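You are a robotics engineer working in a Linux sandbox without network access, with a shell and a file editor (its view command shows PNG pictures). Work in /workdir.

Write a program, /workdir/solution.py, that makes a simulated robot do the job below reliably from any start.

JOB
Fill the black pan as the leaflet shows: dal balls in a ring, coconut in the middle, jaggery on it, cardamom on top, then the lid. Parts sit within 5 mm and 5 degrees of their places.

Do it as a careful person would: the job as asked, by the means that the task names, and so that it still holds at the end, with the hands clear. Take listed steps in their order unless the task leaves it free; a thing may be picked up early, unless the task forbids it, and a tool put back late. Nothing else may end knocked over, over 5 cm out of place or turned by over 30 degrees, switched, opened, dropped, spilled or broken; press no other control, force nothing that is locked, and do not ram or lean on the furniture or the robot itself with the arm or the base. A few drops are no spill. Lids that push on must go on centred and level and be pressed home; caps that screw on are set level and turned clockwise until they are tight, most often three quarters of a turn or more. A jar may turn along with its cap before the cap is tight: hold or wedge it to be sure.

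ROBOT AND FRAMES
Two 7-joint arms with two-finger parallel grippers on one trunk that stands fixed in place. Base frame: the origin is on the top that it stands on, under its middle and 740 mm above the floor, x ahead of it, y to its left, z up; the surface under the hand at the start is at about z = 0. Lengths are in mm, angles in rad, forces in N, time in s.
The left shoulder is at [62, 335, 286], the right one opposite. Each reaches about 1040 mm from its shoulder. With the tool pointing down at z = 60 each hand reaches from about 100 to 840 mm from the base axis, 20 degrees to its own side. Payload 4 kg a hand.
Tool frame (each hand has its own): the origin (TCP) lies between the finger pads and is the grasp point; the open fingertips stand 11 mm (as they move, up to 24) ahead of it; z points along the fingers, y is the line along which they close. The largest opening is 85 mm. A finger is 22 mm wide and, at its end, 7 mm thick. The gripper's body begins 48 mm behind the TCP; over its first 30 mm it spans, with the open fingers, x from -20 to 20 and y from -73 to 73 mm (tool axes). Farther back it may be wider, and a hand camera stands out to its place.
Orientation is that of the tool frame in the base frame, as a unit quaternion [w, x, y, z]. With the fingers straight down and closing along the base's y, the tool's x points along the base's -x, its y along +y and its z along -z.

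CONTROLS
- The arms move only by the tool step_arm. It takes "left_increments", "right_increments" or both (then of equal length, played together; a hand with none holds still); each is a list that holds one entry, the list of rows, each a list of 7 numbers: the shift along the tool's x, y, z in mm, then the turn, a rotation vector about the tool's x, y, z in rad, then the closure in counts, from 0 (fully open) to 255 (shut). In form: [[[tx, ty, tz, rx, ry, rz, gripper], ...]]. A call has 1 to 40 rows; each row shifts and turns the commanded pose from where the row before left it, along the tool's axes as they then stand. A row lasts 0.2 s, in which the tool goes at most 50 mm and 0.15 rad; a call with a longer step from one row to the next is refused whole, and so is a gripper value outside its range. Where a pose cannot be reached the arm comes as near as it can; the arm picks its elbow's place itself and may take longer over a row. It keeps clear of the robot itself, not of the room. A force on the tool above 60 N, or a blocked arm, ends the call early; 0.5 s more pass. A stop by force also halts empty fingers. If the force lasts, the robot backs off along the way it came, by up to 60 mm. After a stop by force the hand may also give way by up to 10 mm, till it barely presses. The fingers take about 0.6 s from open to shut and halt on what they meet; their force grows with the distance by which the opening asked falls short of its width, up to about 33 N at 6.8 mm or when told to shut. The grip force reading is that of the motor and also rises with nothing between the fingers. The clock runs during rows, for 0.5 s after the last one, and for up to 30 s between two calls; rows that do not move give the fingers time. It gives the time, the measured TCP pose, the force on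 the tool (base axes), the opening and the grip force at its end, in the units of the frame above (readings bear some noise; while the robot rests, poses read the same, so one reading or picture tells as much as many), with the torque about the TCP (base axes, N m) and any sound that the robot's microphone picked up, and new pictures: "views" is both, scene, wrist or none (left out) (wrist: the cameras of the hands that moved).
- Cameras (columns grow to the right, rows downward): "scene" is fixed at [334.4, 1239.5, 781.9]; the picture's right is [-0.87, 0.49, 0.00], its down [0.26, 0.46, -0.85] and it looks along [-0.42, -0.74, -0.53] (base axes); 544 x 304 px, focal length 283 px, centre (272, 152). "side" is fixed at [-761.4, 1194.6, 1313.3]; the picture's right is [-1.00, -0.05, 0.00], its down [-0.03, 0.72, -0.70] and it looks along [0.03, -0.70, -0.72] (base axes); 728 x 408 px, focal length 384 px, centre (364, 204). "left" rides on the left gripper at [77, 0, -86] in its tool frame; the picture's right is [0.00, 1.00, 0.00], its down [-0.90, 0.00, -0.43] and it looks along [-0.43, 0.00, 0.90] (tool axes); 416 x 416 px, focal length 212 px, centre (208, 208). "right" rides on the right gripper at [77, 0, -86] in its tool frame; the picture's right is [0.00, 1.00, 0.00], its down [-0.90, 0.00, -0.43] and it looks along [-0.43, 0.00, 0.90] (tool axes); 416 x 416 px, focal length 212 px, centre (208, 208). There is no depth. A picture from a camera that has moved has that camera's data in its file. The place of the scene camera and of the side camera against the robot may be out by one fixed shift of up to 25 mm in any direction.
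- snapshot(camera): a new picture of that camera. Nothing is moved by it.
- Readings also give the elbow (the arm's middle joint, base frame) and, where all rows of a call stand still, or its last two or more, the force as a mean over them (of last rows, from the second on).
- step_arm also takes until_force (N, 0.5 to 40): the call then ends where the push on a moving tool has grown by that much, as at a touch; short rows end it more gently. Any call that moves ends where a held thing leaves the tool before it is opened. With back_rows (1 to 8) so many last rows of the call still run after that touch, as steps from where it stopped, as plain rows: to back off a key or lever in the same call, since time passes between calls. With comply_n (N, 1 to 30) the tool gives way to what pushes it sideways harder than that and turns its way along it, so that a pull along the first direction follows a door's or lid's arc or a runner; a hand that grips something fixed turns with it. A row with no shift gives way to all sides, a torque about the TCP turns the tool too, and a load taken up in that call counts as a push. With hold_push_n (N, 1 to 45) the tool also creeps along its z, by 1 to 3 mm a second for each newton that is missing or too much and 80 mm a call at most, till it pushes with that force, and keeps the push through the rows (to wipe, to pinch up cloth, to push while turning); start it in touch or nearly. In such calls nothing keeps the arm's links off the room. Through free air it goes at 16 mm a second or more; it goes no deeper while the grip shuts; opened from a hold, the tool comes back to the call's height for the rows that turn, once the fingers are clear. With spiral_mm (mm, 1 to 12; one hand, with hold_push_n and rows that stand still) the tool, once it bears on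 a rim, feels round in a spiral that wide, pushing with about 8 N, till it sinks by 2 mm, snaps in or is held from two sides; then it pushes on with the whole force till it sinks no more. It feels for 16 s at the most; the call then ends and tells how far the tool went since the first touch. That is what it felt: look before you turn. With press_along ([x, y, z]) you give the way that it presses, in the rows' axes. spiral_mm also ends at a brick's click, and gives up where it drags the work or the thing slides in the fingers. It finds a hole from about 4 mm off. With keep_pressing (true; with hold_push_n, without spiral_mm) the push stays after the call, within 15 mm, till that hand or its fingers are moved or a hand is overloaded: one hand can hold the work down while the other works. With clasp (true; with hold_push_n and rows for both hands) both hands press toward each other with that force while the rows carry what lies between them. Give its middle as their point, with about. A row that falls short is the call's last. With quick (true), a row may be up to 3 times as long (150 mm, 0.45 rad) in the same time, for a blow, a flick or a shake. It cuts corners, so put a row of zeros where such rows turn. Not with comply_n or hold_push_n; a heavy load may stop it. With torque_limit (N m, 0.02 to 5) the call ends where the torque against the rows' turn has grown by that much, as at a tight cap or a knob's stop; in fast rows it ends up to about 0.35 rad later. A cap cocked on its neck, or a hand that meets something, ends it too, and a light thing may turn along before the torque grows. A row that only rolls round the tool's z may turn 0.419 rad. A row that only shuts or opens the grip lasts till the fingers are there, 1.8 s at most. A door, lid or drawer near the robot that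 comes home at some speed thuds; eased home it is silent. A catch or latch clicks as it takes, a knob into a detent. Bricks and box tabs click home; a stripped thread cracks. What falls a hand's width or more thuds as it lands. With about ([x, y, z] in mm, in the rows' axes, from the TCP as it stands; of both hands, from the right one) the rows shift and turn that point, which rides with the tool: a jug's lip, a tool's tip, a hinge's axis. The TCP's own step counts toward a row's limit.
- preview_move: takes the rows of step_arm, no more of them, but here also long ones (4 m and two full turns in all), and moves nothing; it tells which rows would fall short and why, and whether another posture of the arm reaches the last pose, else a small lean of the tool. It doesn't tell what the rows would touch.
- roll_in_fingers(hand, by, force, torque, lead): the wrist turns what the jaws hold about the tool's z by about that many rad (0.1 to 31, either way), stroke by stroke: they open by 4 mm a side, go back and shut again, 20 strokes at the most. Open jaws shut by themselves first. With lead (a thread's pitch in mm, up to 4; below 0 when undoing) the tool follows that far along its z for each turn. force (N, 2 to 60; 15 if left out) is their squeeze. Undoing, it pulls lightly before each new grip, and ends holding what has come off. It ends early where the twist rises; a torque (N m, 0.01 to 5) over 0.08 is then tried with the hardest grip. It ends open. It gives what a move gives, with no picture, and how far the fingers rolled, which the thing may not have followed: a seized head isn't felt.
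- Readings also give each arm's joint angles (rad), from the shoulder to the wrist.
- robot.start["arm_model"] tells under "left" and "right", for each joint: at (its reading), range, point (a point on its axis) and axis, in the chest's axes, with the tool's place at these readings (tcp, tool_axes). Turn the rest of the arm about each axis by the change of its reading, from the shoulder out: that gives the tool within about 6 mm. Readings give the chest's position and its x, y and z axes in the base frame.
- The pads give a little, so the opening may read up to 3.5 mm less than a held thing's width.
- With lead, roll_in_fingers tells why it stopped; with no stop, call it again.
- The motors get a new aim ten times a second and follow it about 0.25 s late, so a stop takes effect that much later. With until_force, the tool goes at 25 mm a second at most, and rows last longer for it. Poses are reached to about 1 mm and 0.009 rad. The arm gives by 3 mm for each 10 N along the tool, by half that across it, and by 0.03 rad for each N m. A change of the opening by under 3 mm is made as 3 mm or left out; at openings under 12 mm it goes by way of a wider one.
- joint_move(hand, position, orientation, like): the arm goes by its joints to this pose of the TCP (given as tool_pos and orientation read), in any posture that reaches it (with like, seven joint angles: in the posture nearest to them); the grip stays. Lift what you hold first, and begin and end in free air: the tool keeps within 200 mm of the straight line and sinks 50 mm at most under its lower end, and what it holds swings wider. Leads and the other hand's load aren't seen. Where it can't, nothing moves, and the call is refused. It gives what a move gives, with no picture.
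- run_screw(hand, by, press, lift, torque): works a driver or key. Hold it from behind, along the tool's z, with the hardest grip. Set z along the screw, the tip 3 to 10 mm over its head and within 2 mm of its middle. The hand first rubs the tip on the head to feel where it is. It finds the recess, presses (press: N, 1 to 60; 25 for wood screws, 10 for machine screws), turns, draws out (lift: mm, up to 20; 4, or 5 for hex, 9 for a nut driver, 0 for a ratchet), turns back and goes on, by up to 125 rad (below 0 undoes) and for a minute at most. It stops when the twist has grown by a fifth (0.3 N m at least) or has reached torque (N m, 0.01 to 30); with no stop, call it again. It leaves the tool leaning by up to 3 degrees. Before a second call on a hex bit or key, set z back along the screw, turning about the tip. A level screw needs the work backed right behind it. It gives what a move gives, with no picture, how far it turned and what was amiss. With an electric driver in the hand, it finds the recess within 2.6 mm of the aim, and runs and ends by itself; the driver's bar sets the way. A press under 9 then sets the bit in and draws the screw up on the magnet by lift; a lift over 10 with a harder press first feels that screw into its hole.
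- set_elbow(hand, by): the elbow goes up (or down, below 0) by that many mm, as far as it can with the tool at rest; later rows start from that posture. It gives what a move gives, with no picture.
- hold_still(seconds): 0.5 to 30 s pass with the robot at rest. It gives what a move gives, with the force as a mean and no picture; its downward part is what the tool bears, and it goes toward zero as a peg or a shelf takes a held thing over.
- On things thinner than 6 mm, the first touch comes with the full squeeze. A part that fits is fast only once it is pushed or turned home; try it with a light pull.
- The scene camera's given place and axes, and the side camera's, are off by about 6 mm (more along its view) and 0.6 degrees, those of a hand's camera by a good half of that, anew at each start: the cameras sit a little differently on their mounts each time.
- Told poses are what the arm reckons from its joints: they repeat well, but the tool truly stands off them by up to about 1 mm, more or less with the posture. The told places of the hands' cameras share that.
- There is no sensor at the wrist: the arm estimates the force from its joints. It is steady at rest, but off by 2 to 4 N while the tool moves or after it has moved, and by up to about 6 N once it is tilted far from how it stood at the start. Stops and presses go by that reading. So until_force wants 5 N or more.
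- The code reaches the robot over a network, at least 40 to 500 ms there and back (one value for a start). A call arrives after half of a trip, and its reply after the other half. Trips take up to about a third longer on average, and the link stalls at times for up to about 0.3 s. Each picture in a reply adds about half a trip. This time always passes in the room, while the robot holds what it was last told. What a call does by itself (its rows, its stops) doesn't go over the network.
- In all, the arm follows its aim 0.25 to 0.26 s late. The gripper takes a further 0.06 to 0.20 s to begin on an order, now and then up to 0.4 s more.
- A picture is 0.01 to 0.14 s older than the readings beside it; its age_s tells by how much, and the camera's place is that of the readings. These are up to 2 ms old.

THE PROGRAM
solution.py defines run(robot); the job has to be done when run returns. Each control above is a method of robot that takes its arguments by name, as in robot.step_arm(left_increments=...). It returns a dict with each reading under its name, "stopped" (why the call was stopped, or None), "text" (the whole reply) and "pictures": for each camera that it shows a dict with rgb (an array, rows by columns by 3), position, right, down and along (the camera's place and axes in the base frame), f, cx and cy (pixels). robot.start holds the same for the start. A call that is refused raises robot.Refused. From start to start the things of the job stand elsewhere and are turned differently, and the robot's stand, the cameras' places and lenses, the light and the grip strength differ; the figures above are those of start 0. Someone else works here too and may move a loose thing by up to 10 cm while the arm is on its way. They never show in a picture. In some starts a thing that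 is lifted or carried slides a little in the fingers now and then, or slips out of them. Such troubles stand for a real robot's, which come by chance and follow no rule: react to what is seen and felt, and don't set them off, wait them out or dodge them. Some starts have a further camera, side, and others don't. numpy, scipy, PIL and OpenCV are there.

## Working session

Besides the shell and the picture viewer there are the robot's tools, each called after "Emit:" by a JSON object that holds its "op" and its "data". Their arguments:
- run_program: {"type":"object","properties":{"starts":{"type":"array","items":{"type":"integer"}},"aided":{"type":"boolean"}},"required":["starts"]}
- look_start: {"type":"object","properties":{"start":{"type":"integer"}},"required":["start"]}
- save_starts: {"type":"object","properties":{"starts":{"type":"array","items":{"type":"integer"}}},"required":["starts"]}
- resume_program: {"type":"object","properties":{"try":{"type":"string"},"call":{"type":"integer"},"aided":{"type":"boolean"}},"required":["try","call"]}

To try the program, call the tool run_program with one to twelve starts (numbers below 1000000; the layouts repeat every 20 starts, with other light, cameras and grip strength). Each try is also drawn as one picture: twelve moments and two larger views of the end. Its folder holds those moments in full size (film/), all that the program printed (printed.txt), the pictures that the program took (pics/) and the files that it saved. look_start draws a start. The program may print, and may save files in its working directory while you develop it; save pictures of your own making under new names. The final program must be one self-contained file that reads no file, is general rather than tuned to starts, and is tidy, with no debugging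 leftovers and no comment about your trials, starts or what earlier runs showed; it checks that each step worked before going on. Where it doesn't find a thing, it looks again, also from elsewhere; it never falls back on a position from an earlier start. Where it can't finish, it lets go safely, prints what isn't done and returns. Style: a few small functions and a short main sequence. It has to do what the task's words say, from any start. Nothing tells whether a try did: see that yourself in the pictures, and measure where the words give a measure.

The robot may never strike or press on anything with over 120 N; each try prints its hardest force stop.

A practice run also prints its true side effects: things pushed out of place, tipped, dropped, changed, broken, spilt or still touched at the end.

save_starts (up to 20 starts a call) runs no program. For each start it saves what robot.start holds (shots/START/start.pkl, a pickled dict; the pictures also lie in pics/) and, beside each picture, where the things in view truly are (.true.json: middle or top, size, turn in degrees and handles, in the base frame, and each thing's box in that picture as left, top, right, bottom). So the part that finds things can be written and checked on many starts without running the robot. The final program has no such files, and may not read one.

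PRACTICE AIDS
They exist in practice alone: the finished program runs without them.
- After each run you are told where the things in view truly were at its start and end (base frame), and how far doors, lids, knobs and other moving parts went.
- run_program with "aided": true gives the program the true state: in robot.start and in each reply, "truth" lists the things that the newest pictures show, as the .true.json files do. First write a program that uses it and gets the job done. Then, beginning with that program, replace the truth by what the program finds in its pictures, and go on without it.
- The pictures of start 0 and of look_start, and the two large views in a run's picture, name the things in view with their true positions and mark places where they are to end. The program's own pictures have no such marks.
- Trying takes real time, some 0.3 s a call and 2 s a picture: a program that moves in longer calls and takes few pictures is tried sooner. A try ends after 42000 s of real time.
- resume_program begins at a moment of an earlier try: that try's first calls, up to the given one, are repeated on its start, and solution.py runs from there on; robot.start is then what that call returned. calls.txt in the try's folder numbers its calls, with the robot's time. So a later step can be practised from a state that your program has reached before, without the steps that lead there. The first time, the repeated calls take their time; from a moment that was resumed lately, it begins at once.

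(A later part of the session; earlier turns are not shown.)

```bash
cd /workdir; cat dev/core.py
```

```text
"""Fill the black pan: six dal balls in a ring, coconut, jaggery, cardamom, then the lid.

Everything is found with the hand cameras, which are first calibrated on the pan's rim.
Lengths are in mm and angles in rad, in the base frame.
"""
from collections import Counter
from itertools import chain, islice, product
from types import SimpleNamespace

import cv2
import numpy as np
from scipy.optimize import least_squares
from scipy.spatial.transform import Rotation

rad, norm, PI = np.radians, np.linalg.norm, np.pi

# The leaflet's layout, about the pan's middle and from the direction of its handle.
RING_RADIUS, RING_TURN, POD_TURN = 69, rad(-15), rad(-45)
STEPS = ['ball'] * 6 + ['coconut', 'jaggery', 'cardamom', 'lid']

# Shapes are lists of (radius, height) rings.
PAN_RIM, PAN_FLOOR = [(114.7, 49.5)], 4.9
LID_RADIUS, LID_LYING, LID_SEATED, KNOB_GRIP = 120.5, 10.5, 53, 57.5  # the lid's place is the middle of its steel ring
TRAY_HALF, TRAY_FLOOR, TRAY_WALL, TRAY_STAND = np.array([120., 150.]), 4.2, 12.5, np.array([-74.5, -105])
POD_LENGTH, POD_WIDTH, POD_SEATED, POD_AHEAD, POD_RELEASE = 21, 9, 7.6, 20.5, 24.2
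PARTS = {  # grip: the opening at which the pads press lightly, with the force squeeze; tips: their height over the base
    'ball': SimpleNamespace(width=45, height=33, grip=43.5, squeeze=1.3, tips=3.8, shape=[
        (22.5 * np.cos(a), 16 + 16.5 * np.sin(a)) for a in np.linspace(-1, 1.3, 9)]),
    'coconut': SimpleNamespace(width=54, height=20, grip=50, squeeze=1.3, tips=2.8, shape=[(26.5, 1), (26.5, 17)]),
    'jaggery': SimpleNamespace(width=42, height=22, grip=39.8, squeeze=1.2, tips=2.5, shape=[(20.3, 1), (16.3, 21)]),
}
JAGGERY_IN_SHADE = [(18.8, 1), (16.1, 21)]  # seen from the side, its dark foot looks narrower than it is
LONGEST_REACH = 715  # from the shoulder, with the fingers down
NEAR, NEAR_ENOUGH = 3.2, 4.4  # measured miss allowed for a part just set down, and for one that was accepted


class Trouble(Exception):
    """A step cannot be finished."""


# ---------------------------------------------------------------- geometry

def rot(*vector):
    return Rotation.from_rotvec(vector).as_matrix()


def unit(angle):
    return np.stack([np.cos(angle), np.sin(angle)], -1)


def turned(xy, angle):
    return np.asarray(xy)[..., :2] @ rot(0, 0, angle)[:2, :2].T


def at(xy, z):
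    xy = np.asarray(xy, float)[..., :2]
    return np.concatenate([xy, np.broadcast_to(z, xy.shape[:-1])[..., None]], -1)


def apart(a, b):
    return norm(np.asarray(a)[..., :2] - np.asarray(b)[..., :2], axis=-1)


def wrap(angle, middle=0., period=2 * PI):
    return (angle - middle + period / 2) % period - period / 2 + middle


def ramp(value, zero, one):
    return np.clip((value - zero) / (one - zero), 0, 1)


def grid(xs, ys):
    return np.stack(np.meshgrid(xs, ys, indexing='ij'), -1)


DOWN = np.diag([-1., 1, -1])
ROUND = unit(np.linspace(0, 2 * PI, 72, endpoint=False))
TABLE = grid(np.arange(100, 620, 2.), np.arange(-640, 680, 2.))


def frame(yaw, tilt=(0, 0)):
    """Tool axes: fingers down, tilted, then turned about the vertical."""
    return rot(0, 0, yaw) @ rot(*tilt, 0) @ DOWN


def tilt_of(axes, yaw):
    return Rotation.from_matrix(rot(0, 0, -yaw) @ axes @ DOWN).as_rotvec()[:2]


def tip(opening):
    """How far the fingertips stand ahead of the TCP."""
    return 11 + (np.sqrt(57.15 ** 2 - (37.7 - (85 - opening) / 2) ** 2) - 43) * 13 / 14.1


# ---------------------------------------------------------------- the hands

class Hand:
    def __init__(self, robot, name):
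        self.robot, self.name = robot, name
        self.side = 1 if name == 'left' else -1
        self.shoulder = np.array([60, 330 * self.side, 286.])
        self.home = np.array([430, 520 if name == 'left' else -440, 320.])
        self.opening, self.yaw, self.other, self.has_dropped = 85, 0, None, False
        self.mount, self.floor_colour = np.zeros(6), np.full(3, 70.)
        self.read(robot.start)

    def read(self, reply):
        self.pos = np.array(reply[self.name + '_tool_pos'], float)
        self.axes = Rotation.from_quat(np.roll(reply[self.name + '_orientation'], -1)).as_matrix()
        m = self.axes @ DOWN
        self.yaw = wrap(np.arctan2(m[1, 0] - m[0, 1], m[0, 0] + m[1, 1]), self.yaw)
        self.tilt = tilt_of(self.axes, self.yaw)
        self.crooked = abs(reply[self.name + '_joint angles'][2])
        self.width = reply[self.name + '_grip_width']
        self.squeeze = reply[self.name + '_gripper_force']
        self.holding = self.squeeze > .25

    def bearing(self, pos):
        return np.arctan2(pos[1] - self.shoulder[1], pos[0] - self.shoulder[0])

    def twist(self, yaw, pos):
        """The last joint's angle, from one end of its range."""
        return self.side * (yaw - self.bearing(pos))

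    def wound(self, yaw, pos, period=2 * PI):
        """The equivalent yaw that lies best within the last joint's range."""
        return wrap(yaw, self.bearing(pos) + self.side * (period / 2 + (rad(30) if period < 4 else 0)), period)

    def leaned(self, pos, axes):
        """The axes, leaned outward as far as needed to keep the wrist off the shoulder."""
        hinge = at(unit(self.bearing(pos) + PI / 2), 0)
        for angle in np.arange(0, .6, .01):
            leaned = rot(*hinge * angle) @ axes
            if norm(pos - 309.5 * leaned[:, 2] - self.shoulder) >= 254:
                break
        return leaned

    def play(self, rows, **stops):
        closure = round(float(np.clip(255 * (1 - self.opening / 85.3), 0, 255)))
        rows = [[*map(float, row), closure] for row in rows]
        reply = self.robot.step_arm(**{self.name + '_increments': [rows]}, **stops)
        self.read(reply)
        return reply['stopped'] or ''

    def rows_to(self, pos, yaw, tilt, step):
        """Rows towards a pose; they stop short after some turning of the wrist, which swings the elbow."""
        start, end = np.r_[self.pos, self.yaw, self.tilt], np.r_[pos, yaw, tilt]
        count = int(max(norm((end - start)[:3]) / step, norm((end - start)[3:]) / .12)) + 1
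        strain = norm(np.r_[self.twist(yaw, pos) - self.twist(self.yaw, self.pos), tilt - self.tilt])
        at_once = min(40, int(np.ceil(count * .55 / max(strain, .55))))
        here, axes = self.pos, self.axes
        for pose in np.linspace(start, end, count + 1)[1:at_once + 1]:
            turn = Rotation.from_matrix(axes.T @ self.leaned(pose[:3], frame(pose[3], pose[4:]))).as_rotvec()
            turn *= .148 / max(norm(turn), .148)
            yield np.r_[axes.T @ (pose[:3] - here), turn]
            here, axes, self.yaw = pose[:3], axes @ rot(*turn), pose[3]

    def move(self, pos, yaw=None, tilt=(0, 0), step=40, **stops):
        """Go straight to a pose, keeping the elbow up; tell whether the hand got there."""
        yaw = self.yaw if yaw is None else yaw
        for _ in range(4 if stops else 14):
            if self.crooked > .35 and self.pos[2] > 80:
                self.read(self.robot.set_elbow(hand=self.name, by=200))
            before = self.pos, self.yaw
            stopped = self.play(self.rows_to(pos, yaw, tilt, step), **stops)
            if norm(self.pos - pos) < (1 if stopped else 2.5) and abs(self.yaw - yaw) < .1:
                return True
            if 'limit' in stopped or 'blocked' in stopped or norm(self.pos - before[0]) + 10 * abs(self.yaw - before[1]) < 1.5:
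                break
        return False

    def shift(self, rise, step=20):
        return self.move(self.pos + [0, 0, rise], self.yaw, self.tilt, step)

    def lower(self, pos, force=6):
        """Go down slowly until there or touching; tell how much height is left."""
        self.move(pos, self.yaw, self.tilt, 5, until_force=force)
        return self.pos[2] - pos[2]

    def travel(self, pos, yaw, tilt=(0, 0)):
        """Rise, turn, cross over and come down."""
        twist = self.twist(yaw, pos)
        swivel = (abs(twist - self.twist(self.yaw, self.pos)) > .7 or self.crooked > .5) and norm(self.tilt) < .6
        height = max(pos[2], min(self.pos[2], 160), 135 * swivel)
        if height > self.pos[2] + 10:
            self.shift(min(height - self.pos[2], 80), 40)
        if swivel:
            self.swivel(twist)
        arrived = self.move(at(pos, height), yaw, tilt)
        if arrived and height > pos[2] + 1:
            arrived = self.move(pos, yaw, tilt, 30)
        return arrived

    def swivel(self, twist):
        """Turn on the spot by the joints, into the posture with the elbow up: rows would swing the elbow out."""
        yaw = self.bearing(self.pos) + self.side * twist
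        axes = self.leaned(self.pos, frame(yaw))
        wrist = self.pos - 309.5 * axes[:, 2] - self.shoulder
        reach = norm(wrist)
        upper = np.arccos(wrist[2] / reach) - np.arccos(min((421 ** 2 + reach ** 2 - 314 ** 2) / (842 * reach), 1))
        elbow = np.arccos(min((reach ** 2 - 421 ** 2 - 314 ** 2) / (2 * 421 * 314), 1))
        like = [-self.side * self.bearing(self.pos), upper, 0, elbow, 0, PI - upper - elbow, PI - twist]
        try:
            reply = self.robot.joint_move(hand=self.name, position=self.pos.tolist(), like=list(map(float, like)),
                                          orientation=np.roll(Rotation.from_matrix(axes).as_quat(), 1).tolist())
        except self.robot.Refused:
            return
        self.yaw = yaw
        self.read(reply)

    def grip(self, opening):
        """Set the opening, and give the fingers time to settle."""
        self.opening = opening
        if self.play([np.zeros(6)] * 6):
            self.play([np.zeros(6)] * 6)

    def grips_with(self, squeeze):
        """Whether the grip has this force, and keeps most of it for a moment."""
        if self.squeeze < squeeze:
            return False
        self.play([np.zeros(6)] * 4)
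        return self.squeeze > .8 * squeeze

    def loaded(self):
        """Whether what was taken is still held; the force reading flickers, so it is asked more than once."""
        for _ in range(2):
            if not self.holding:
                self.play([np.zeros(6)])
        self.has_dropped |= not self.holding
        return self.holding

    def look(self):
        return View(self.robot.snapshot(camera=self.name)['pictures'][self.name], self)

    def look_at(self, xy, height, yaw, back=50):
        """A picture with the camera this far back from being right over a point."""
        self.travel(at(xy, height) + frame(yaw) @ [back - 77, 0, 0], yaw)
        return self.look()

    def park(self):
        if norm(self.pos - self.home) > 10:
            self.travel(self.home, self.bearing(self.home) + self.side * rad(70))


# ---------------------------------------------------------------- seeing

class View:
    """A hand camera's picture: its geometry, colour maps, and what the fingers hide."""

    def __init__(self, picture, hand):
        self.picture = picture
        self.middle = np.array([picture['cx'], picture['cy']]) - .5
        self.aim(hand.mount)
        self.rgb = cv2.GaussianBlur(picture['rgb'].astype(np.float32), (0, 0), .7)
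        balanced = (self.rgb * hand.floor_colour[1] / hand.floor_colour).transpose(2, 0, 1)
        r, g, b = np.log(balanced + 4)
        red, yellow = r - g, g - b
        self.maps = {
            'light': g, 'dark': -(g + b) / 2, 'grey': ramp(r - b, .5, .2),
            'warm': (balanced[0] - balanced[2]) / 60,
            'ball': ramp(yellow, .6, 1) * ramp(red, .6, .48) * ramp(red, .08, .2),
            'coconut': ramp(r - b, .5, .2) * ramp(g - np.log(hand.floor_colour[1] + 4), .3, .6),
            'steel': ramp(r - b, .6, .15) * ramp(g - np.log(hand.floor_colour[1] + 4), -.9, -.2),
            'jaggery': ramp(red, .3, .55),
            'pod': ramp(yellow / 4 - red, .04, .24) * ramp(red, .2, .1)}
        self.hidden = np.zeros(g.shape, np.uint8)
        self.hidden[278:] = 1
        for side in (-1, 1):
            finger = [(x, side * (hand.width / 2 + y), tip(hand.width) - z)
                      for x in (-12, 12) for y, z in ((-.5, 0), (8, 0), (-.5, 40), (22, 40))]
            pixels = self.project(hand.pos + finger @ hand.axes.T).astype(np.int32)
            cv2.fillConvexPoly(self.hidden, cv2.convexHull(pixels), 1)

    def aim(self, mount):
        axes = np.array([self.picture[key] for key in ('right', 'down', 'along')])
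        self.pos, self.axes = self.picture['position'] + mount[:3] @ axes, rot(*mount[3:]) @ axes

    def project(self, points):
        seen = (points - self.pos) @ self.axes.T
        return seen[..., :2] / np.maximum(seen[..., 2:], 1) * self.picture['f'] + self.middle

    def on_plane(self, pixels, z):
        rays = at((pixels - self.middle) / self.picture['f'], 1) @ self.axes
        return self.pos + rays * (z - self.pos[2]) / rays[..., 2:]

    def sample(self, name, points):
        """A map's values at a grid of points, NaN where they are not seen."""
        image = np.where(self.hidden, np.nan, self.maps[name]).astype(np.float32)
        return cv2.remap(image, self.project(points).astype(np.float32), None, cv2.INTER_LINEAR, borderValue=np.nan)


def filtered(plan, kernel):
    return cv2.filter2D(np.nan_to_num(plan).astype(np.float32), -1, kernel, borderType=cv2.BORDER_CONSTANT)


def offsets(reach):
    span = 2. * np.arange(-(reach // 2), reach // 2 + 1)
    return grid(span, span)


def band(plan, inner, outer):
    """Mean of a top view of the table between two radii round each point."""
    radius = norm(offsets(outer), axis=-1)
    kernel = 1. * (radius >= inner) * (radius <= outer)
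    seen = filtered(np.isfinite(plan), kernel)
    return filtered(plan, kernel) / np.where(seen > .35 * kernel.sum(), seen, np.nan)


def ring_score(plan, radius):
    """How well edges of either sign run round each point at this radius."""
    slope = np.nan_to_num(np.gradient(plan, axis=0) + 1j * np.gradient(plan, axis=1))
    field = slope ** 2 / (abs(slope) ** 2 + .015 ** 2)
    around = offsets(radius + 4) @ [1, 1j]
    kernel = ramp(abs(abs(around) - radius), 3, 0)
    kernel = kernel / kernel.sum() * np.exp(2j * np.angle(around))
    return filtered(field.real, kernel.real) + filtered(field.imag, kernel.imag)


def peaks(score, least, spacing):
    score = np.nan_to_num(score)
    while score.max() > least:
        xy = TABLE[np.unravel_index(score.argmax(), score.shape)]
        yield xy
        score[apart(TABLE, xy) < spacing] = 0


def edges(view, name, points, normals, reach, either=False):
    """Offset along each normal to a map's steepest fall, and the height of that fall."""
    steps = np.linspace(-reach, reach, 41)
    profile = view.sample(name, points[:, None] + at(normals, 0)[:, None] * steps[:, None])
    span = max(1, round(14 / reach))
    fall = profile[:, :-2 * span] - profile[:, 2 * span:]
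    whole = np.isfinite(fall).all(1)
    fall = np.nan_to_num(abs(fall) if either else fall)
    best = fall.max(1, keepdims=True)
    close = abs(np.arange(fall.shape[1]) - fall.argmax(1)[:, None]) <= 2 * span
< truncated lines 337-588 >
..."""The yaw that leaves the fingers room, keeps them level and turns the wrist least."""
    points = obstacles(table, besides)

    def cost(yaw):
        axes = hand.leaned(tips + [0, 0, 20], frame(yaw)) if tilt is None else frame(yaw, tilt)
        gap = min(room(points, tips, axes, opening), 8)
        return 20 * abs(axes[2, 1]) + abs(hand.twist(yaw, tips) - rad(70)) - gap + extra(yaw)
    return min(hand.bearing(tips) + hand.side * rad(np.arange(25, 336, 10)), key=cost)


# ---------------------------------------------------------------- looking about

def locate_pan(hand, table):
    for xy in (table.pan, (400, -120), (400, 200), (300, 50)):
        fit = find_pan(hand.look_at(xy, 280, hand.wound(rad(-45), xy, PI)))
        if fit:
            table.pan = fit.pos[:2]
            return
    raise Trouble('the pan was not found')


def solve_mount(views, pan):
    """The camera's offset on its mount that makes all views agree on the rim, if there is one.

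    The clearest views are used first; the rim is then sought afresh with the camera so corrected.
    """
    radius, height = PAN_RIM[0]
    best = np.r_[np.zeros(6), pan, radius]

    def misfit(x):
        for view in views:
            view.aim(x[:6])
        gaps = [apart(view.on_plane(rim, height), x[6:8]) - x[8] for view, rim in rims]
        return np.concatenate(gaps + [x[:3] / 3, x[3:6] / .006, [(x[8] - radius) / .7]])
    for least in (.6, .35, .25):
        fits = map(find_pan, views)
        rims = [(view, view.project(fit.points)) for view, fit in zip(views, fits) if fit and fit.quality > least]
        best = least_squares(misfit, best, loss='soft_l1', f_scale=.5, x_scale='jac').x
        worst = np.percentile(abs(misfit(best)), 90)
    return best[:6] if len(rims) == len(views) and worst < 1.2 and norm(best[:3]) < 25 else None


def calibrate(hand, table):
    """Find the camera's true place from four views of the rim, and its colour cast from the pan's floor."""
    for attempt in range(4):
        locate_pan(hand, table)
        views = [hand.look_at(table.pan, height + 15 * attempt, hand.bearing(table.pan) + hand.side * rad(turn), back)
                 for turn, height, back in ((270, 200, 50), (200, 110, 40), (110, 200, 50), (35, 110, 40))]
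        mount = solve_mount(views, table.pan)
        if mount is not None:
            floor = views[0].project(at(table.pan + offsets(50), PAN_FLOOR)).astype(int)
            hand.mount, hand.floor_colour = mount, views[0].rgb[floor[..., 1], floor[..., 0]].mean((0, 1))
            return
    raise Trouble(f'the {hand.name} camera could not be calibrated')


def inspect_pan(hand, table):
    """Look into the pan from above and measure where it and its handle are."""
    for attempt in range(5):
        view = hand.look_at(table.pan, 190, hand.wound(table.handle - rad(80), table.pan, PI))
        fit = find_pan(view)
        if not fit:
            locate_pan(hand, table)
            continue
        moved, table.pan = apart(fit.pos, table.pan), fit.pos[:2]
        handle = find_handle(view, table.pan)
        table.handle = table.handle + rad(70) if handle is None else handle
        if handle is not None and moved < 25:
            return view
    raise Trouble('the pan and its handle were not seen clearly')


def survey_pan(hand, table):
    """Note what stands upright in the pan and what lies there toppled."""
    view = inspect_pan(hand, table)
    table.in_pan = [(kind, pos) for kind in PARTS for pos in find_parts(view, kind, table)
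                    if 20 * (kind != 'ball') <= apart(pos, table.pan) < 110]
    for step, name, reaches in ((6, 'light', (14, 7, 3)), (7, 'jaggery', (14, 7, 4))):
        kind, place = STEPS[step], place_of(table, step)
        fit = fit_round(view, name, place, PARTS[kind].shape[step == 6:], reaches)
        if fit.quality > .45 and abs(fit.grown) < 3.5 and apart(fit.pos, place) < 20:
            table.in_pan.append((kind, fit_part(view, kind, fit.pos).pos if step == 7 else fit.pos))
    missing = [kind for kind in PARTS if sum(k == kind for k, _ in table.in_pan) < min(table.taken[kind], STEPS.count(kind))]
    strays = [(kind, find_stray(view, kind, table, apart(TABLE, table.pan) < 106)) for kind in missing]
    table.strays = [(kind, xy) for kind, xy in strays if xy is not None]
    table.pod = find_pod(view, table)


def miss(table, step):
    """How far this step's part is from its place."""
    return min([apart(pos, place_of(table, step)) for kind, pos in table.in_pan if kind == STEPS[step]], default=np.inf)


def tray_views(hand, table):
    """Views of the tray and the table round it, each from another place."""
    for shift, height, turn in (((10, 0), 240, 45), ((0, -50), 200, 100), ((0, 70), 240, 200), ((-90, 60), 280, 290)):
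        xy = table.tray.pos + shift
        view = hand.look_at(xy, height, hand.bearing(xy) + hand.side * rad(turn), 70)
        table.tray = find_tray(view) or table.tray
        table.loose = [(kind, pos) for kind in PARTS for pos in find_parts(view, kind, table)
                       if apart(pos, table.pan) > 120]
        table.pod = find_pod(view, table)
        yield view


def locate_tray(hand, table):
    for shift in ((0, -300), (0, -420), (60, -200), (-80, -300)):
        xy = table.pan + shift
        table.tray = find_tray(hand.look_at(xy, 280, hand.bearing(xy) + hand.side * rad(45), 70))
        if table.tray:
            next(tray_views(hand, table))
            table.undisturbed = [pos for _, pos in table.loose]
            return
    raise Trouble('the tray was not found')


# ---------------------------------------------------------------- the round parts

def close_on(hand, widths, squeeze):
    """Close to one width after another until the grip has this force.

    The food is soft and the jaws crush what stands well in their way, so the widths creep up on it, and one
    that touches is tried again before a narrower one. Small changes are not obeyed: each starts from wider.
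    """
    opening = hand.opening
    for width in widths:
        for _ in range(3):
            if hand.opening < opening:
                hand.grip(min(width + 10, opening))
            hand.grip(width)
            if hand.grips_with(squeeze):
                return
            if not hand.holding:
                break


def grasp(hand, pos, widths, squeeze):
    """Go down round a thing, close on it and lift it; tell whether it came."""
    opening = hand.opening
    if hand.lower(pos) < 2.5:
        close_on(hand, widths, squeeze)
    felt = hand.opening < opening and hand.holding
    hand.move(at(hand.pos, max(pos[2] + 40, 92)), hand.yaw, hand.tilt, 20)
    if felt and hand.loaded():
        return True
    hand.grip(opening)
    return False


def pick(hand, table, kind, base, slips=0):
    """Look closely and take an upright part gently, after slips more firmly and another way; tell whether it came."""
    part = PARTS[kind]
    hand.opening = part.width + (9 if apart(base, table.pan) < 120 else 14)
    yaw = best_yaw(hand, table, base + [0, 0, part.tips], hand.opening, base,
                   extra=lambda yaw: min(slips, 2) * np.cos(2 * (yaw + slips)))
    axes = hand.leaned(base + [0, 0, 25], frame(yaw))
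    to_tcp = [0, 0, part.tips + 11 * abs(axes[2, 0]) / 2] - axes[:, 2] * tip(part.grip)
    if not hand.travel(base + to_tcp + [0, 0, 58], yaw, tilt_of(axes, yaw)):
        return False
    fit = fit_part(hand.look(), kind, base)
    if fit.quality < .3 or apart(fit.pos, base) > 8:
        return False
    table.undisturbed = [pos for pos in table.undisturbed if apart(pos, base) > 12]
    table.loose = [(other, pos) for other, pos in table.loose if apart(pos, base) > 12]
    hand.move(fit.pos + to_tcp + [0, 0, 50], yaw, hand.tilt)
    return grasp(hand, fit.pos + to_tcp, part.grip - np.arange(0, 4, 1 / 3), part.squeeze + min(.2 * slips, .4))


def free_spot(table):
    """A place on the tray that both hands reach, as clear of parts as can be."""
    spots = from_tray(table, np.array([(x, y) for y in (108, 70, 35, 0) for x in (40, 0, -35, 80)]))
    return max(spots, key=lambda xy: min([apart(xy, pos) for _, pos in table.loose] + [70]))


def set_aside(hand, table, height, yaw=None):
    """Lay what is held on the tray, letting go with the TCP at this height over its floor."""
    spot = free_spot(table)
    hand.travel(at(spot, 110), hand.bearing(spot) + hand.side * rad(120) if yaw is None else hand.wound(yaw, spot))
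    if hand.loaded():
        hand.lower(at(spot, TRAY_FLOOR + height))
    hand.grip(hand.width + 8)
    hand.shift(70)
    return at(spot, TRAY_FLOOR)


def tip_over(left, table, source, middle, height, pitch):
    """Pitch what is held, camera side up, and let it go on the tray; `middle` is in the tool's axes.

    The hand points away from its shoulder for this, so that the elbow stays up, and pitches as far as there is room.
    """
    points, plans = obstacles(table, source), []
    for angle, x, y in product(np.arange(pitch, 0, -.1), (40, 0, 70, -40), range(-85, 96, 20)):
        spot = from_tray(table, (x, y))
        axes = frame(left.bearing(spot) + PI, (0, angle))
        target = at(spot, TRAY_FLOOR + height) - axes @ middle
        gap = min(room(points, target + axes[:, 2] * tip(left.width), axes, left.width + 9), apart(points, spot).min() - 35)
        plans.append((max(5 - gap, 0) - 10 * angle, len(plans), target, left.bearing(spot) + PI, angle))
    *_, target, yaw, pitch = min(plans)
    above = at(free_spot(table), 135)
    left.travel(above, yaw)
    if left.move(at(target, 125), yaw, (0, pitch)):
        left.lower(target)
    left.grip(left.width + 9)
    left.shift(80)
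    left.move(above, yaw)


def set_upright(right, table, kind, xy, least_tilt=0):
    """Study a part from four sides; if it is tilted this much, move it to the tray and turn it towards upright."""
    part, floor, left = PARTS[kind], floor_at(table, xy), right.other
    views = [right.look_at(xy, 120, right.bearing(xy) - rad(turn), 110) for turn in (45, 135, 225, 315)]
    lying = fit_toppled(views, kind, xy, floor)
    if lying is None or lying.tilt < least_tilt:
        return False
    hand = left if lying.tilt > rad(40) and apart(xy, left.shoulder) < LONGEST_REACH else right
    hand.other.park()
    tips = at(lying.pos, max(lying.pos[2] - 10, floor + part.tips))
    hand.opening = part.width + 10
    yaw = best_yaw(hand, table, tips, hand.opening, tips,
                   extra=lambda yaw: min(25 * np.sin(lying.tilt) * abs(wrap(yaw - lying.towards - PI)), 10))
    hand.travel(at(tips, 110), yaw)
    if grasp(hand, tips + [0, 0, tip(part.grip)], np.arange(part.width, part.height - 3, -1 / 3), part.squeeze + .3):
        ahead = tip(part.grip) - (lying.pos[2] - tips[2])
        swing = rad(41) if kind == 'ball' and lying.tilt > rad(118) else min(lying.tilt, rad(64))  # from rest to rest
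        tilt = lying.tilt - swing * (hand is left)
        height = max(radius * np.sin(tilt) + (part.height / 2 - z) * np.cos(tilt) for radius, z in part.shape) + 1
        if hand is left:
            tip_over(left, table, tips, [0, 0, ahead], height, swing)
        else:
            set_aside(right, table, ahead + height)
    right.has_dropped = True
    left.park()
    return True


def undisturbed(table, pos):
    """Whether a part stands where it first stood or was set down, and so has not fallen."""
    return any(apart(pos, known) < 6 for known in table.undisturbed)


def choose_part(hand, table, step):
    """The part for this step: one that stands astray in the pan, else one from the tray."""
    kind, place = STEPS[step], place_of(table, step)
    taken = np.array([place_of(table, other) for other in range(6) if other != step])
    astray = [pos for k, pos in table.in_pan if k == kind and apart(taken, pos).min() > 15]
    if astray:
        return min(astray, key=lambda pos: apart(pos, place))
    for view in tray_views(hand, table):
        found = [pos for k, pos in table.loose if k == kind]
        if found:
            return max(found, key=lambda pos: (undisturbed(table, pos), pos[1])) if kind == 'ball' else found[0]
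        off_tray = (abs(on_tray(table, TABLE)) > TRAY_HALF + 10).any(-1)
        region = within_work(table) & (TABLE[..., 1] < table.pan[1]) & (off_tray | (kind != 'coconut'))
        xy = find_stray(view, kind, table, region)
        if xy is not None:
            set_upright(hand, table, kind, xy)
            break
    return None


def pan_stands_still(hand, table):
    """Look past what is held; if the pan has been moved, note its new place."""
    fit = find_pan(hand.look())
    if not fit or apart(fit.pos, table.pan) < 4:
        return True
    table.in_pan = [(kind, pos + at(fit.pos[:2] - table.pan, 0)) for kind, pos in table.in_pan]
    table.pan = fit.pos[:2]
    return False


def put(hand, table, step, source):
    """Carry the held part low to its place and set it down."""
    part, tilt, lean = PARTS[STEPS[step]], hand.tilt, abs(hand.axes[2, 0])
    for _ in range(3):
        tips = place_of(table, step) + [0, 0, part.tips + 11 * lean / 2 + .6]
        yaw = best_yaw(hand, table, tips, part.width + 6, source, tilt)
        target = tips - frame(yaw, tilt)[:, 2] * tip(part.grip)
        hand.travel(at(target, max(hand.pos[2], target[2] + 40)), yaw, tilt)
        if pan_stands_still(hand, table):
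            break
    if hand.loaded() and hand.lower(target) > 12:
        hand.move(at(hand.pos, 115), hand.yaw, hand.tilt, 20)
        return set_aside(hand, table, tip(part.grip) + part.tips + 2)
    table.undisturbed += [tips] * hand.holding
    hand.grip(part.width + 6)
    hand.move(at(hand.pos, 115), hand.yaw, hand.tilt, 20)


def fill(hand, table):
    """Put in balls, coconut and jaggery, checking all of them after each one."""
    tries, slips, step, stuck = [0] * 8, [0] * 8, None, False
    while True:
        survey_pan(hand, table)
        step = next((other for other in range(8)
                     if miss(table, other) > (NEAR if other == step and tries[step] < 3 else NEAR_ENOUGH)), None)
        if step is None:
            return
        table.step, kind = step, STEPS[step]
        tries[step] += 1
        if tries[step] > 20:
            raise Trouble(f'the {kind} could not be brought to its place')
        if table.strays and tries[step] % 3 and set_upright(hand, table, *table.strays[0]):
            continue
        base = choose_part(hand, table, step)
        if base is None:
            continue
        fallen = hand.has_dropped and kind != 'coconut' and base[2] < 10 and not undisturbed(table, base)
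        if (stuck or fallen) and set_upright(hand, table, kind, base[:2], 0 if stuck else rad(18)):
            stuck = False
        elif pick(hand, table, kind, base, slips[step]):
            table.taken[kind], stuck = table.taken[kind] + 1, False
            put(hand, table, step, base)
        else:
            slips[step], stuck = slips[step] + 1, slips[step] > 0
```

```bash
cd /workdir; sed -n 335,592p dev/core.py
```

```text
    best = fall.max(1, keepdims=True)
    close = abs(np.arange(fall.shape[1]) - fall.argmax(1)[:, None]) <= 2 * span
    weight = np.maximum(fall - .7 * best, 0) * close + 1e-9
    return weight @ steps[span:-span] / weight.sum(1), best[:, 0] * whole


def robust_solve(rows, values, weight):
    share = weight
    for _ in range(8):
        change = np.linalg.solve(rows.T * share @ rows + 1e-3 * np.eye(rows.shape[1]), rows.T * share @ values)
        share = weight / (1 + (values - rows @ change) ** 2)
    return change, share


def fit_round(view, name, base, shape, reaches, least=.1, either=False):
    """Fit the outline of an upright round thing, starting from where its base is thought to be."""
    base, grown = np.array(base, float), 0
    radii, heights = np.array(shape, float).T
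    for reach in reaches:
        outermost = (((ROUND @ (base - view.pos)[:2])[:, None] + radii) / (view.pos[2] - base[2] - heights)).argmax(1)
        points = base + at(ROUND * (radii[outermost, None] + grown), heights[outermost])
        offset, strength = edges(view, name, points, ROUND, reach, either)
        change, share = robust_solve(np.r_[at(ROUND, 1), [[0, 0, 1]]], np.r_[offset, -grown], np.r_[strength > least, 3.])
        base[:2] += change[:2]
        grown += change[2]
    found = points + at(ROUND * offset[:, None], 0)
    return SimpleNamespace(pos=base, grown=grown, quality=share[:-1].mean(), points=found[share[:-1] > .3])


def find_pan(view):
    plan = view.sample('dark', at(TABLE, PAN_RIM[0][1]))
    for xy in peaks(band(plan, 98, 108) - band(plan, 118, 128), .4, 100):
        fit = fit_round(view, 'dark', at(xy, 0), PAN_RIM, (16, 9, 6, 4))
        if fit.quality > .25:
            return fit


def find_handle(view, pan):
    """Direction of the pan's handle: a dark bar with lighter table on both sides."""
    angles, radii = rad(np.arange(360.)), np.arange(155, 250, 6.)[:, None]
    beside = [view.sample('dark', at(pan[:2] + unit(angles) * radii[..., None] + unit(angles + PI / 2) * side, 42))
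              for side in (-5, 5, -19, 19)]
    score = np.nansum(np.minimum(*beside[:2]) - np.maximum(*beside[2:]), 0) / len(radii)
    angle = angles[score.argmax()]
    (left, sharp_left), (right, sharp_right) = (
        edges(view, 'dark', at(pan[:2] + unit(angle) * radii + normal * 12, 42), normal + 0 * radii, 7)
        for normal in (unit(angle + PI / 2), unit(angle - PI / 2)))
    good = np.minimum(sharp_left, sharp_right) > .1
    if score.max() > .45 and good.sum() > 5:
        return angle + np.median(((left - right) / 2 / radii[:, 0])[good])


def find_tray(view):
    plan, scores = view.sample('grey', at(TABLE, 12)) - .5, {}
    for yaw in rad(np.arange(-18, 19, 6)):
        outside = (abs(turned(offsets(200), -yaw)) - TRAY_HALF).max(-1)
        inner, outer = 1. * (abs(outside + 13) < 9), 1. * (abs(outside - 12) < 8)
        scores[yaw] = filtered(plan, (inner - outer) / inner.sum())
    yaw = max(scores, key=lambda key: scores[key].max())
    xy = next(peaks(scores[yaw], .45, 100), None)
    if xy is None:
        return None
    sides = np.repeat(unit(np.arange(4) * PI / 2), 15, 0)
    border = (sides + np.tile(np.linspace(-.8, .8, 15), 4)[:, None] * sides[:, ::-1]) * TRAY_HALF
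    for reach in (14, 7, 5):
        normals, points = turned(sides, yaw), turned(border, yaw)
        offset, strength = edges(view, 'grey', at(xy + points, 12), normals, reach)
        lever = (turned(points, PI / 2) * normals).sum(1) / 100
        change, share = robust_solve(np.c_[normals, lever, np.ones(60)], offset, 1. * (strength > .08))
        xy, yaw = xy + change[:2], yaw + change[2] / 100
    return SimpleNamespace(pos=xy, yaw=yaw) if share.mean() > .35 else None


def fit_part(view, kind, base):
    if kind == 'coconut':
        return fit_round(view, 'light', base, PARTS[kind].shape[1:], (4, 3, 2.5), .03, either=True)
    rough = fit_round(view, kind, base, PARTS[kind].shape, (7, 5))
    fine = fit_round(view, 'warm', rough.pos, PARTS[kind].shape, (3.5, 3.5), .04)
    return fine if rough.quality > .3 and fine.quality > .4 else rough


def find_parts(view, kind, table):
    """Where parts of a kind stand, the clearest first."""
    points = at(TABLE, TRAY_FLOOR + 17)
    if kind == 'coconut':
        score = ring_score(view.sample('light', points), 26) * band(view.sample('grey', points), 0, 22)
    else:
        plan = view.sample(kind, points) - (kind == 'jaggery') * view.sample('ball', points)
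        score = band(plan, 0, 16) - band(plan, 28, 34)
    fits = [fit_part(view, kind, at(xy, floor_at(table, xy))) for xy in peaks(score * within_work(table), .45, 35)]
    least = .6 if kind == 'coconut' else .4
    return [fit.pos for fit in sorted(fits, key=lambda fit: -fit.quality) if fit.quality > least and abs(fit.grown) < 4]


def find_stray(view, kind, table, region):
    """A patch of a part's colour that no upright part accounts for."""
    score = band(view.sample(kind, at(TABLE, 25)), 0, 8) * region
    for other, pos in table.loose + table.in_pan:
        score[apart(TABLE, pos) < 36 * (other == kind)] = 0
    return next(peaks(score, .8, 40), None)


def is_smooth(views, top):
    """Whether a ball is smooth round this point, as it is on its flat base and nowhere else."""
    around = grid(*[np.arange(-12, 12.1, .5)] * 2)
    patch = np.nan_to_num(np.mean([view.sample('light', top + at(around, 0)) for view in views], 0))
    inside = norm(around, axis=-1) < 9
    light, plane = cv2.GaussianBlur(patch, (0, 0), 1.6)[inside], at(around[inside], 1)
    return np.std(light - plane @ np.linalg.lstsq(plane, light, rcond=None)[0]) < .034


def fit_toppled(views, kind, xy, floor):
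    """Middle and upward axis of a part that lies anyhow, from its outlines in several views."""
    part, outlines = PARTS[kind], []
    shape = JAGGERY_IN_SHADE if kind == 'jaggery' else part.shape
    cloud = np.concatenate([at(ROUND * radius, z - part.height / 2) for radius, z in shape])
    for view in views:
        mask = cv2.morphologyEx(((view.maps[kind] > .5) > view.hidden).astype(np.uint8), cv2.MORPH_OPEN, np.ones((7, 7)))
        count, labels, _, middles = cv2.connectedComponentsWithStats(mask)
        if count > 1:
            nearest = 1 + apart(middles[1:], view.project(at(xy, 25))).argmin()
            outlines.append((view, (np.argwhere(labels == nearest)[:, ::-1] @ ROUND.T).max(0)))
    if len(outlines) < 2:
        return None

    def misfit(x):
        points = x[:3] + cloud @ rot(*x[3:], 0).T
        gaps = [(view.project(points) @ ROUND.T).max(0) - outline for view, outline in outlines]
        return np.concatenate(gaps + [np.full(8, points[:, 2].min() - floor - 1)])
    best = min((least_squares(misfit, np.r_[xy, 25, tilt * direction], loss='cauchy', x_scale=[1, 1, 1, .05, .05], max_nfev=30)
                for tilt in (.4, 1.5, 2.8) for direction in ROUND[::18]), key=lambda fit: fit.cost)
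    axis = rot(*best.x[3:], 0)[:, 2]
    if kind != 'jaggery':
        axis = axis * np.sign(axis[2])
    if kind == 'ball' and (axis[2] < .9 or is_smooth(views, at(best.x, floor + part.height))):
        axis = -axis  # a ball that comes to rest on a slant has its base uppermost
    if apart(best.x, xy) < 30 and np.median(abs(best.fun)) < 2.5:
        return SimpleNamespace(pos=best.x[:3], tilt=np.arccos(axis[2]), towards=np.arctan2(axis[1], axis[0]))


def fit_pod(view, xy, floor):
    """The cardamom's middle and the direction of its long axis, from its green patch."""
    around = grid(*[np.arange(-22, 22.1, .4)] * 2)
    green = np.nan_to_num(view.sample('pod', at(xy[:2] + around, floor + 4)))
    count, labels, stats, _ = cv2.connectedComponentsWithStats((green > .3).astype(np.uint8))
    if count < 2:
        return None
    weight = green * (labels == 1 + stats[1:, cv2.CC_STAT_AREA].argmax())
    middle = (around * weight[..., None]).sum((0, 1)) / weight.sum()
    moment = (((around - middle) @ [1, 1j]) ** 2 * weight).sum()
    if 35 < weight.sum() * .4 ** 2 < 260:
        return SimpleNamespace(pos=at(xy[:2] + middle, floor), axis=np.angle(moment) / 2)


def find_pod(view, table):
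    plan = view.sample('pod', at(TABLE, TRAY_FLOOR + 4))
    for xy in peaks((band(plan, 0, 4) - band(plan, 14, 20)) * within_work(table), .3, 30):
        pod = fit_pod(view, xy, floor_at(table, xy))
        if pod:
            return pod


def fit_lid(views, pos, tilt=(0, 0), reaches=(9, 5, 4), tilt_slack=.08):
    """Fit the middle and the tilt of the lid to the outer edge of its steel ring; a slight tilt counts as none."""
    start = pose = np.r_[pos, tilt]

    def ring(radius=LID_RADIUS):
        return pose[:3] + at(ROUND * radius, 0) @ rot(*pose[3:], 0).T

    def misfit(x):
        normal = rot(*x[3:], 0)[:, 2]
        points = [eye + rays * ((x[:3] - eye) @ normal / (rays @ normal))[:, None] for eye, rays in seen]
        return np.r_[norm(np.concatenate(points) - x[:3], axis=1) - LID_RADIUS, (x - start)[2:] / [8, tilt_slack, tilt_slack]]
    limits = np.r_[np.full(3, np.inf), 6 * tilt_slack, 6 * tilt_slack]
    for reach in reaches:
        seen = []
        for view in views:
            offset, strength = edges(view, 'steel', ring(), ROUND, reach)
            seen.append((view.pos, (ring() + at(ROUND * offset[:, None], 0) - view.pos)[strength > .2]))
        pose = least_squares(misfit, pose, bounds=(-limits, limits), loss='cauchy', f_scale=reach / 5, x_scale='jac').x
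    if norm(pose[3:]) < rad(4.5) and tilt_slack > 1e-4:
        return fit_lid(views, pose[:3], reaches=reaches[-1:], tilt_slack=1e-4)
    steel = np.array([view.sample('steel', ring(112)[None]) for view in views])
    quality = (abs(misfit(pose)[:-3]) < 1.5).sum() / len(ROUND) / len(views) * ((steel > .5).sum() > 2 * (steel < .5).sum())
    return SimpleNamespace(pos=pose[:3], tilt=pose[3:].round(2), quality=quality)


def find_lid(views):
    """The lid, whether it lies on the table, leans on the pan or covers it."""
    fits = []
    for z in (LID_LYING, 32, LID_SEATED):
        plans = [view.sample('steel', at(TABLE, z)) for view in views]
        score = sum(band(plan, 108, 119) - band(plan, 124, 132) / 2 - band(plan, 94, 102) / 2 for plan in plans) / len(views)
        fits += [fit_lid(views, at(xy, z), reaches=(18, 10, 5, 4)) for xy in islice(peaks(score, .12, 25), 2)]
    return max((fit for fit in fits if fit.quality > .4), key=lambda fit: fit.quality, default=None)


# ---------------------------------------------------------------- what is known of the table

def on_tray(table, xy):
    return turned(np.asarray(xy)[..., :2] - table.tray.pos, -table.tray.yaw)


def from_tray(table, xy):
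    return table.tray.pos + turned(xy, table.tray.yaw)


def within_work(table):
    """Where parts are looked for: not on the leaflet behind the work, nor in what stands beside the tray."""
    x, y = np.moveaxis(on_tray(table, TABLE), -1, 0)
    return (x < TRAY_HALF[0] + 45) & (y > -TRAY_HALF[1] - 30) | (apart(TABLE, table.pan) < 120)


def floor_at(table, xy):
    if apart(xy, table.pan) < PAN_RIM[0][0]:
        return PAN_FLOOR
    return TRAY_FLOOR if (abs(on_tray(table, xy)) < TRAY_HALF).all() else 0.


def place_of(table, step):
    """Where the base of this step's part belongs."""
    if step < 6:
        return at(table.pan + RING_RADIUS * unit(table.handle + RING_TURN + step * PI / 3), PAN_FLOOR)
    return at(table.pan, PAN_FLOOR + sum(PARTS[kind].height for kind in STEPS[6:step]))


def obstacles(table, besides):
    """Points on the tops of all that the hand must miss, leaving out the part at `besides`."""
    line = np.linspace(-1, 1, 120)[:, None]
    frame_line = np.concatenate([side + line * side[::-1] for side in unit(np.arange(4) * PI / 2)])
    points = [at(from_tray(table, frame_line * (TRAY_HALF - inset)), TRAY_WALL) for inset in (0, 4.5)]
    points.append(at(from_tray(table, TRAY_STAND + 14.5 * ROUND), 17))
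    points += [at(from_tray(table, line * [150, 0] - [0, TRAY_HALF[1] + gap]), z) for gap, z in ((37, 80), (65, 115))]
    points += [at(table.pan + radius * ROUND, z) for radius, z in ((100, 8), (107, 28), (114, 50), (118, 50))]
    points.append(at(table.pan + unit(table.handle) * (195 + 75 * line), 55))
    for kind, pos in table.loose + table.in_pan:
        if apart(pos, besides) > 12:
            points += [pos + at(ROUND * radius, z + 3) for radius, z in PARTS[kind].shape[::2]]
    if table.pod and apart(table.pod.pos, besides) > 12:
        points.append(table.pod.pos + at(ROUND * POD_LENGTH / 2, POD_WIDTH))
    return np.concatenate(points)


def room(points, tips, axes, opening):
    """The least gap between the hand, with its fingertips at `tips`, and the points."""
    x, y, z = ((points - tips) @ axes).T
    depth = np.interp(-z, [35, 36, 84, 85], [11, 19.5, 19.5, 38])
    span = np.minimum(opening / 2 + np.interp(-z, [0, 12, 37, 50, 88], [7, 8, 20, 31, 50]), 73)
    camera = np.max([abs(x - 77) - 25, abs(y) - 25, z + 80], 0)
    return min(np.max([abs(x) - depth, abs(y) - span, z], 0).min(), camera.min())


def best_yaw(hand, table, tips, opening, besides, tilt=None, extra=lambda yaw: 0):
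    """The yaw that leaves the fingers room, keeps them level and turns the wrist least."""
    points = obstacles(table, besides)

    def cost(yaw):
        axes = hand.leaned(tips + [0, 0, 20], frame(yaw)) if tilt is None else frame(yaw, tilt)
```

```bash
cd /workdir; cat dev/podpart.py; cat dev/mainpart.py
```

```text
# ---------------------------------------------------------------- the cardamom

def pod_from_above(hand, table, xy):
    """The cardamom near this point, measured with the camera right over it."""
    in_pan = apart(xy, table.pan) < 120
    view = hand.look_at(xy, 100 if in_pan else 145, hand.bearing(xy) + hand.side * rad(70), 0)
    for _ in range(2):
        pod = fit_pod(view, xy, place_of(table, 8)[2] if apart(xy, table.pan) < 18 else floor_at(table, xy))
        if pod is None:
            break
        xy = pod.pos
    return pod


def locate_pod(hand, table):
    """The cardamom: where it was just seen, else on or near the tray, else hidden behind a ball."""
    pod = table.pod and pod_from_above(hand, table, table.pod.pos)
    pan_views = (hand.look_at(table.pan, 130, hand.bearing(table.pan) - rad(turn), 130) for turn in (30, 100, 170, 240, 310))
    views = chain(tray_views(hand, table), pan_views)
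    while not pod and (view := next(views, None)):
        pod = find_pod(view, table)
        pod = pod and (pod_from_above(hand, table, pod.pos) or pod)
    return pod


def plan_pinch(hands, table, pod, failed):
    """The best way to pinch the cardamom with room for the hand; a turn of 0 takes it across its waist."""
    points, plans = obstacles(table, pod.pos), []
    points = points[apart(points, pod.pos) < 130]
    spine = pod.pos[:2] + np.linspace(-9, 9, 7)[:, None, None] * unit(pod.axis)
    leaning = apart(points, spine).min(initial=99) < 4
    along_walls = table.tray.yaw - pod.axis + np.arange(4) * PI / 2
    for hand, turn in product(hands, np.r_[rad(np.arange(0, 360, 15)), along_walls]):
        yaw = hand.wound(pod.axis + turn, pod.pos)
        if abs(hand.twist(yaw, pod.pos) - PI) > rad(168) or apart(pod.pos, hand.shoulder) > LONGEST_REACH:
            continue
        axes = hand.leaned(pod.pos + [0, 0, 25], frame(yaw))
        opening = np.hypot(POD_LENGTH * np.sin(turn), POD_WIDTH * np.cos(turn)) + 8
        slant = abs(axes[2, :2]) @ [11, opening / 2]
        for shift, rise in product((0, 3, -3, 5.5, -5.5, 8, -8), (0, TRAY_WALL - TRAY_FLOOR, 13) if leaning else [0]):
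            tips = pod.pos + at(shift * unit(yaw), rise + slant + (.7 if rise or pod.pos[2] > 10 else -.8))
            gap = room(points, tips + [0, 0, 5], axes, opening)
            cost = (2 * rise + 4 * slant + .6 * abs(shift) + 6 * abs(np.sin(turn)) + 6 * abs(np.sin(2 * turn))
                    + 3 * (hand.side > 0) + 5 * max(3.5 - gap, 0) + abs(hand.twist(yaw, tips) - rad(100)) / 5)
            cost += sum(20 for old in failed if old.hand is hand and norm(old.tips - tips) < 12
                        and abs(wrap(old.yaw - yaw, 0, PI)) < rad(25))
            square = not leaning and abs(np.sin(turn)) < .01 and shift == rise == 0 and slant < .8
            plans.append(SimpleNamespace(hand=hand, tips=tips, pos=tips - axes[:, 2] * tip(POD_WIDTH), yaw=yaw,
                                         tilt=tilt_of(axes, yaw), opening=opening, square=square, gap=gap, cost=cost))
    if not plans:
        raise Trouble('the cardamom lies out of reach')
    return min(plans, key=lambda plan: plan.cost)


def draw_inward(hand, table, pod):
    """Press a fingertip on a cardamom that lies at the foot of the pan's wall, and draw it away from there."""
    outward = np.arctan2(*(pod.pos[:2] - table.pan)[::-1])
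    above = at(table.pan + 88.5 * unit(outward), 115)
    hand.opening = 6
    hand.travel(above, hand.wound(outward + PI / 2, above, PI))
    hand.lower(at(above, PAN_FLOOR + tip(6) + 3))
    hand.play(hand.rows_to(hand.pos - at(24 * unit(outward), 0), hand.yaw, hand.tilt, 2), hold_push_n=5)
    hand.shift(80)


def make_room(hand, table, pod):
    """Make way to a cardamom on the pan's floor by taking out a ball or drawing it off the wall; give its new place."""
    table.pod = pod
    ball = min((pos for kind, pos in table.in_pan if kind == 'ball'), key=lambda pos: apart(pos, pod.pos), default=None)
    if ball is None or apart(ball, pod.pos) > 60 and apart(pod.pos, table.pan) > 85:
        draw_inward(hand, table, pod)
    elif pick(hand, table, 'ball', ball):
        table.loose.append(('ball', set_aside(hand, table, tip(PARTS['ball'].grip) + PARTS['ball'].tips)))
    survey_pan(hand, table)
    return pod_from_above(hand, table, (table.pod or pod).pos) or pod


def pinch(hand, pos, yaw, tilt, opening):
    hand.other.park()
    hand.opening = opening
    hand.travel(at(pos, max(pos[2] + 30, 115)), yaw, tilt)
    return grasp(hand, pos, [width for width in (15, 5.5) if width < opening - 6], 2)


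def view_end_on(right, table):
    """Show the held cardamom to the other camera: the picture, and the place and axes of its cross-section."""
    left, holding, viewing = right.other, (-PI / 2, (0, rad(43))), (PI / 2, (0, rad(47)))
    arrived = right.travel(at(from_tray(table, (60, 30)), 150), *holding)
    middle, across = right.pos + POD_AHEAD * right.axes[:, 2], right.axes.T[[2, 1]]
    place, back = middle - frame(*viewing) @ [77, 0, -36], frame(*viewing) @ [0, 0, -90]
    arrived = arrived and left.travel(place + back, *viewing) and left.move(place, *viewing, step=25)
    view = left.look() if arrived else None
    left.move(left.pos + back, left.yaw, left.tilt)
    left.park()
    right.move(right.pos)
    return view, middle, across


def ridge_side(right, table):
    """0 if the held cardamom's flat belly is down; else the finger that its ridge points to; None if unseen."""
    view, middle, across = view_end_on(right, table)
    if view is None:
        return None
    around = grid(*[np.arange(-12, 12.1, .2)] * 2)
    section = around[cv2.GaussianBlur(np.nan_to_num(view.sample('pod', middle + around @ across)), (0, 0), 3) > .45]
    if not 25 < len(section) * .2 ** 2 < 75:
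        return None
    depths, sideways = np.arange(1, 9, .1), np.arange(-2.2, 2.3, .2)
    profile = np.nan_to_num(view.sample('dark', middle + (np.median(section, 0) + grid(depths, sideways)) @ across))
    edge = depths[(profile[:-6] - profile[6:]).argmax(0)]
    pieces = np.cumsum(abs(np.diff(edge, prepend=edge[0])) > .5)  # a jump in the edge is the side of a finger
    own = pieces == np.bincount(pieces).argmax()
    if own.sum() < 10:
        return None
    bend, slope, _ = np.polyfit(sideways[own] - sideways[own].mean(), edge[own], 2)
    return 0 if abs(slope) < .17 and abs(bend) < .12 else np.copysign(1, -slope)


def roll_over(right, table, side):
    """Pass the cardamom to the left hand, which takes it by its ends and pitches it back onto its belly."""
    left, spot = right.other, free_spot(table)
    yaw = left.bearing(spot) + rad(45)
    set_aside(right, table, POD_RELEASE, yaw + PI - side * PI / 2)
    right.park()
    pod = pod_from_above(left, table, spot)
    if pod is None:
        return
    yaw, tilt = wrap(pod.axis + PI / 2, yaw, PI), (0, rad(-20))
    axes = frame(yaw, tilt)
    pads, low_corner = axes @ [7.5, 0, tip(POD_LENGTH)], axes @ [11, 0, tip(POD_LENGTH)]
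    pos = pod.pos - at(pads, low_corner[2] + .8)
    if pinch(left, pos, yaw, tilt, POD_LENGTH + 8):
        tip_over(left, table, table.pod.pos if table.pod else spot, axes.T @ (pod.pos + [0, 0, 3] - pos), 17, rad(66))


def put_pod(hand, table):
    """Lay the held cardamom on the jaggery; tell whether it was still held when let go."""
    for _ in range(3):
        jaggery = [pos for kind, pos in table.in_pan if kind == 'jaggery' and apart(pos, table.pan) < 6]
        target = at(np.mean([place_of(table, 8)] + jaggery, 0), place_of(table, 8)[2] + tip(POD_WIDTH) + 1.5)
        hand.travel(target + [0, 0, 25], hand.wound(table.handle + POD_TURN, target, PI))
        if pan_stands_still(hand, table):
            break
    held = hand.loaded() and hand.lower(target) < 3
    hand.grip(15)
    hand.shift(30, 10)
    return held


def garnish(left, right, table):
    """Bring the cardamom upright onto the jaggery, checking all that lies under it each time."""
    failed, regrips = [], 0
    for attempt in range(24):
        left.park()
        fill(right, table)
        table.step, pod = 8, locate_pod(right, table)
        if pod is None:
            continue
        table.pod_upright &= apart(pod.pos, table.pan) < 10
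        turn = abs(wrap(pod.axis - table.handle - POD_TURN, 0, PI))
        if table.pod_upright and apart(pod.pos, table.pan) < NEAR and turn < rad(min(2.5 + attempt / 5, 4.5)):
            return
        for _ in range(5):
            at_wall = apart(pod.pos, table.pan) > 91
            if pod.pos[2] == PAN_FLOOR and (at_wall or plan_pinch([right, left], table, pod, failed).gap < 1.5):
                pod = make_room(right, table, pod)
        plan = plan_pinch([right, left], table, pod, failed)
        if not pinch(plan.hand, plan.pos, plan.yaw, plan.tilt, plan.opening):
            failed.append(plan)
            continue
        askew = abs(plan.hand.width - POD_SEATED) > 1.1 and regrips < 2 and not table.pod_upright
        if askew or not (plan.square and plan.hand is right) or len(table.in_pan) < 8:
            regrips += plan.square
            set_aside(plan.hand, table, POD_RELEASE)
            continue
        side, regrips = 0 if table.pod_upright else ridge_side(right, table), 0
        if side == 0:
            table.pod_upright = put_pod(right, table)
        elif side is None:
            set_aside(right, table, POD_RELEASE)
        else:
            roll_over(right, table, side)
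    raise Trouble('the cardamom could not be brought to its place')


# ---------------------------------------------------------------- the job

def prepare(left, right, table):
    for hand in (left, right):
        hand.move(at(hand.pos, 340), 0)
    for hand in (left, right):
        hand.move(np.array([440, 420 * hand.side, 340.]), 0)
        hand.swivel(rad(70))
    calibrate(left, table)
    left.park()
    calibrate(right, table)
    locate_tray(right, table)
    right.home[1] = table.tray.pos[1] - 280


def fill_and_cover(left, right, table):
    for _ in range(5):
        garnish(left, right, table)
        table.step = 9
        right.park()
        if cover(left, table):
            return
    raise Trouble('the lid kept lying askew')


def withdraw(hand):
    """Set down whatever is still held, and take the hand clear of the work."""
    if hand.holding:
        hand.lower(at(hand.pos, 25))
        hand.grip(min(hand.width + 10, 85))
    hand.park()


def run(robot):
    left, right = Hand(robot, 'left'), Hand(robot, 'right')
    left.other, right.other = right, left
    table = SimpleNamespace(pan=np.array([400., 40]), handle=PI / 4, tray=None, loose=[], in_pan=[], strays=[],
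                            undisturbed=[], taken=Counter(), pod=None, pod_upright=False, step=0)
    try:
        prepare(left, right, table)
        fill_and_cover(left, right, table)
    except (Trouble, robot.Refused, ValueError) as reason:
        print(f'Not done: {", ".join(STEPS[table.step:])} ({reason}).')
    for hand in sorted((left, right), key=lambda hand: not hand.holding):
        withdraw(hand)
```

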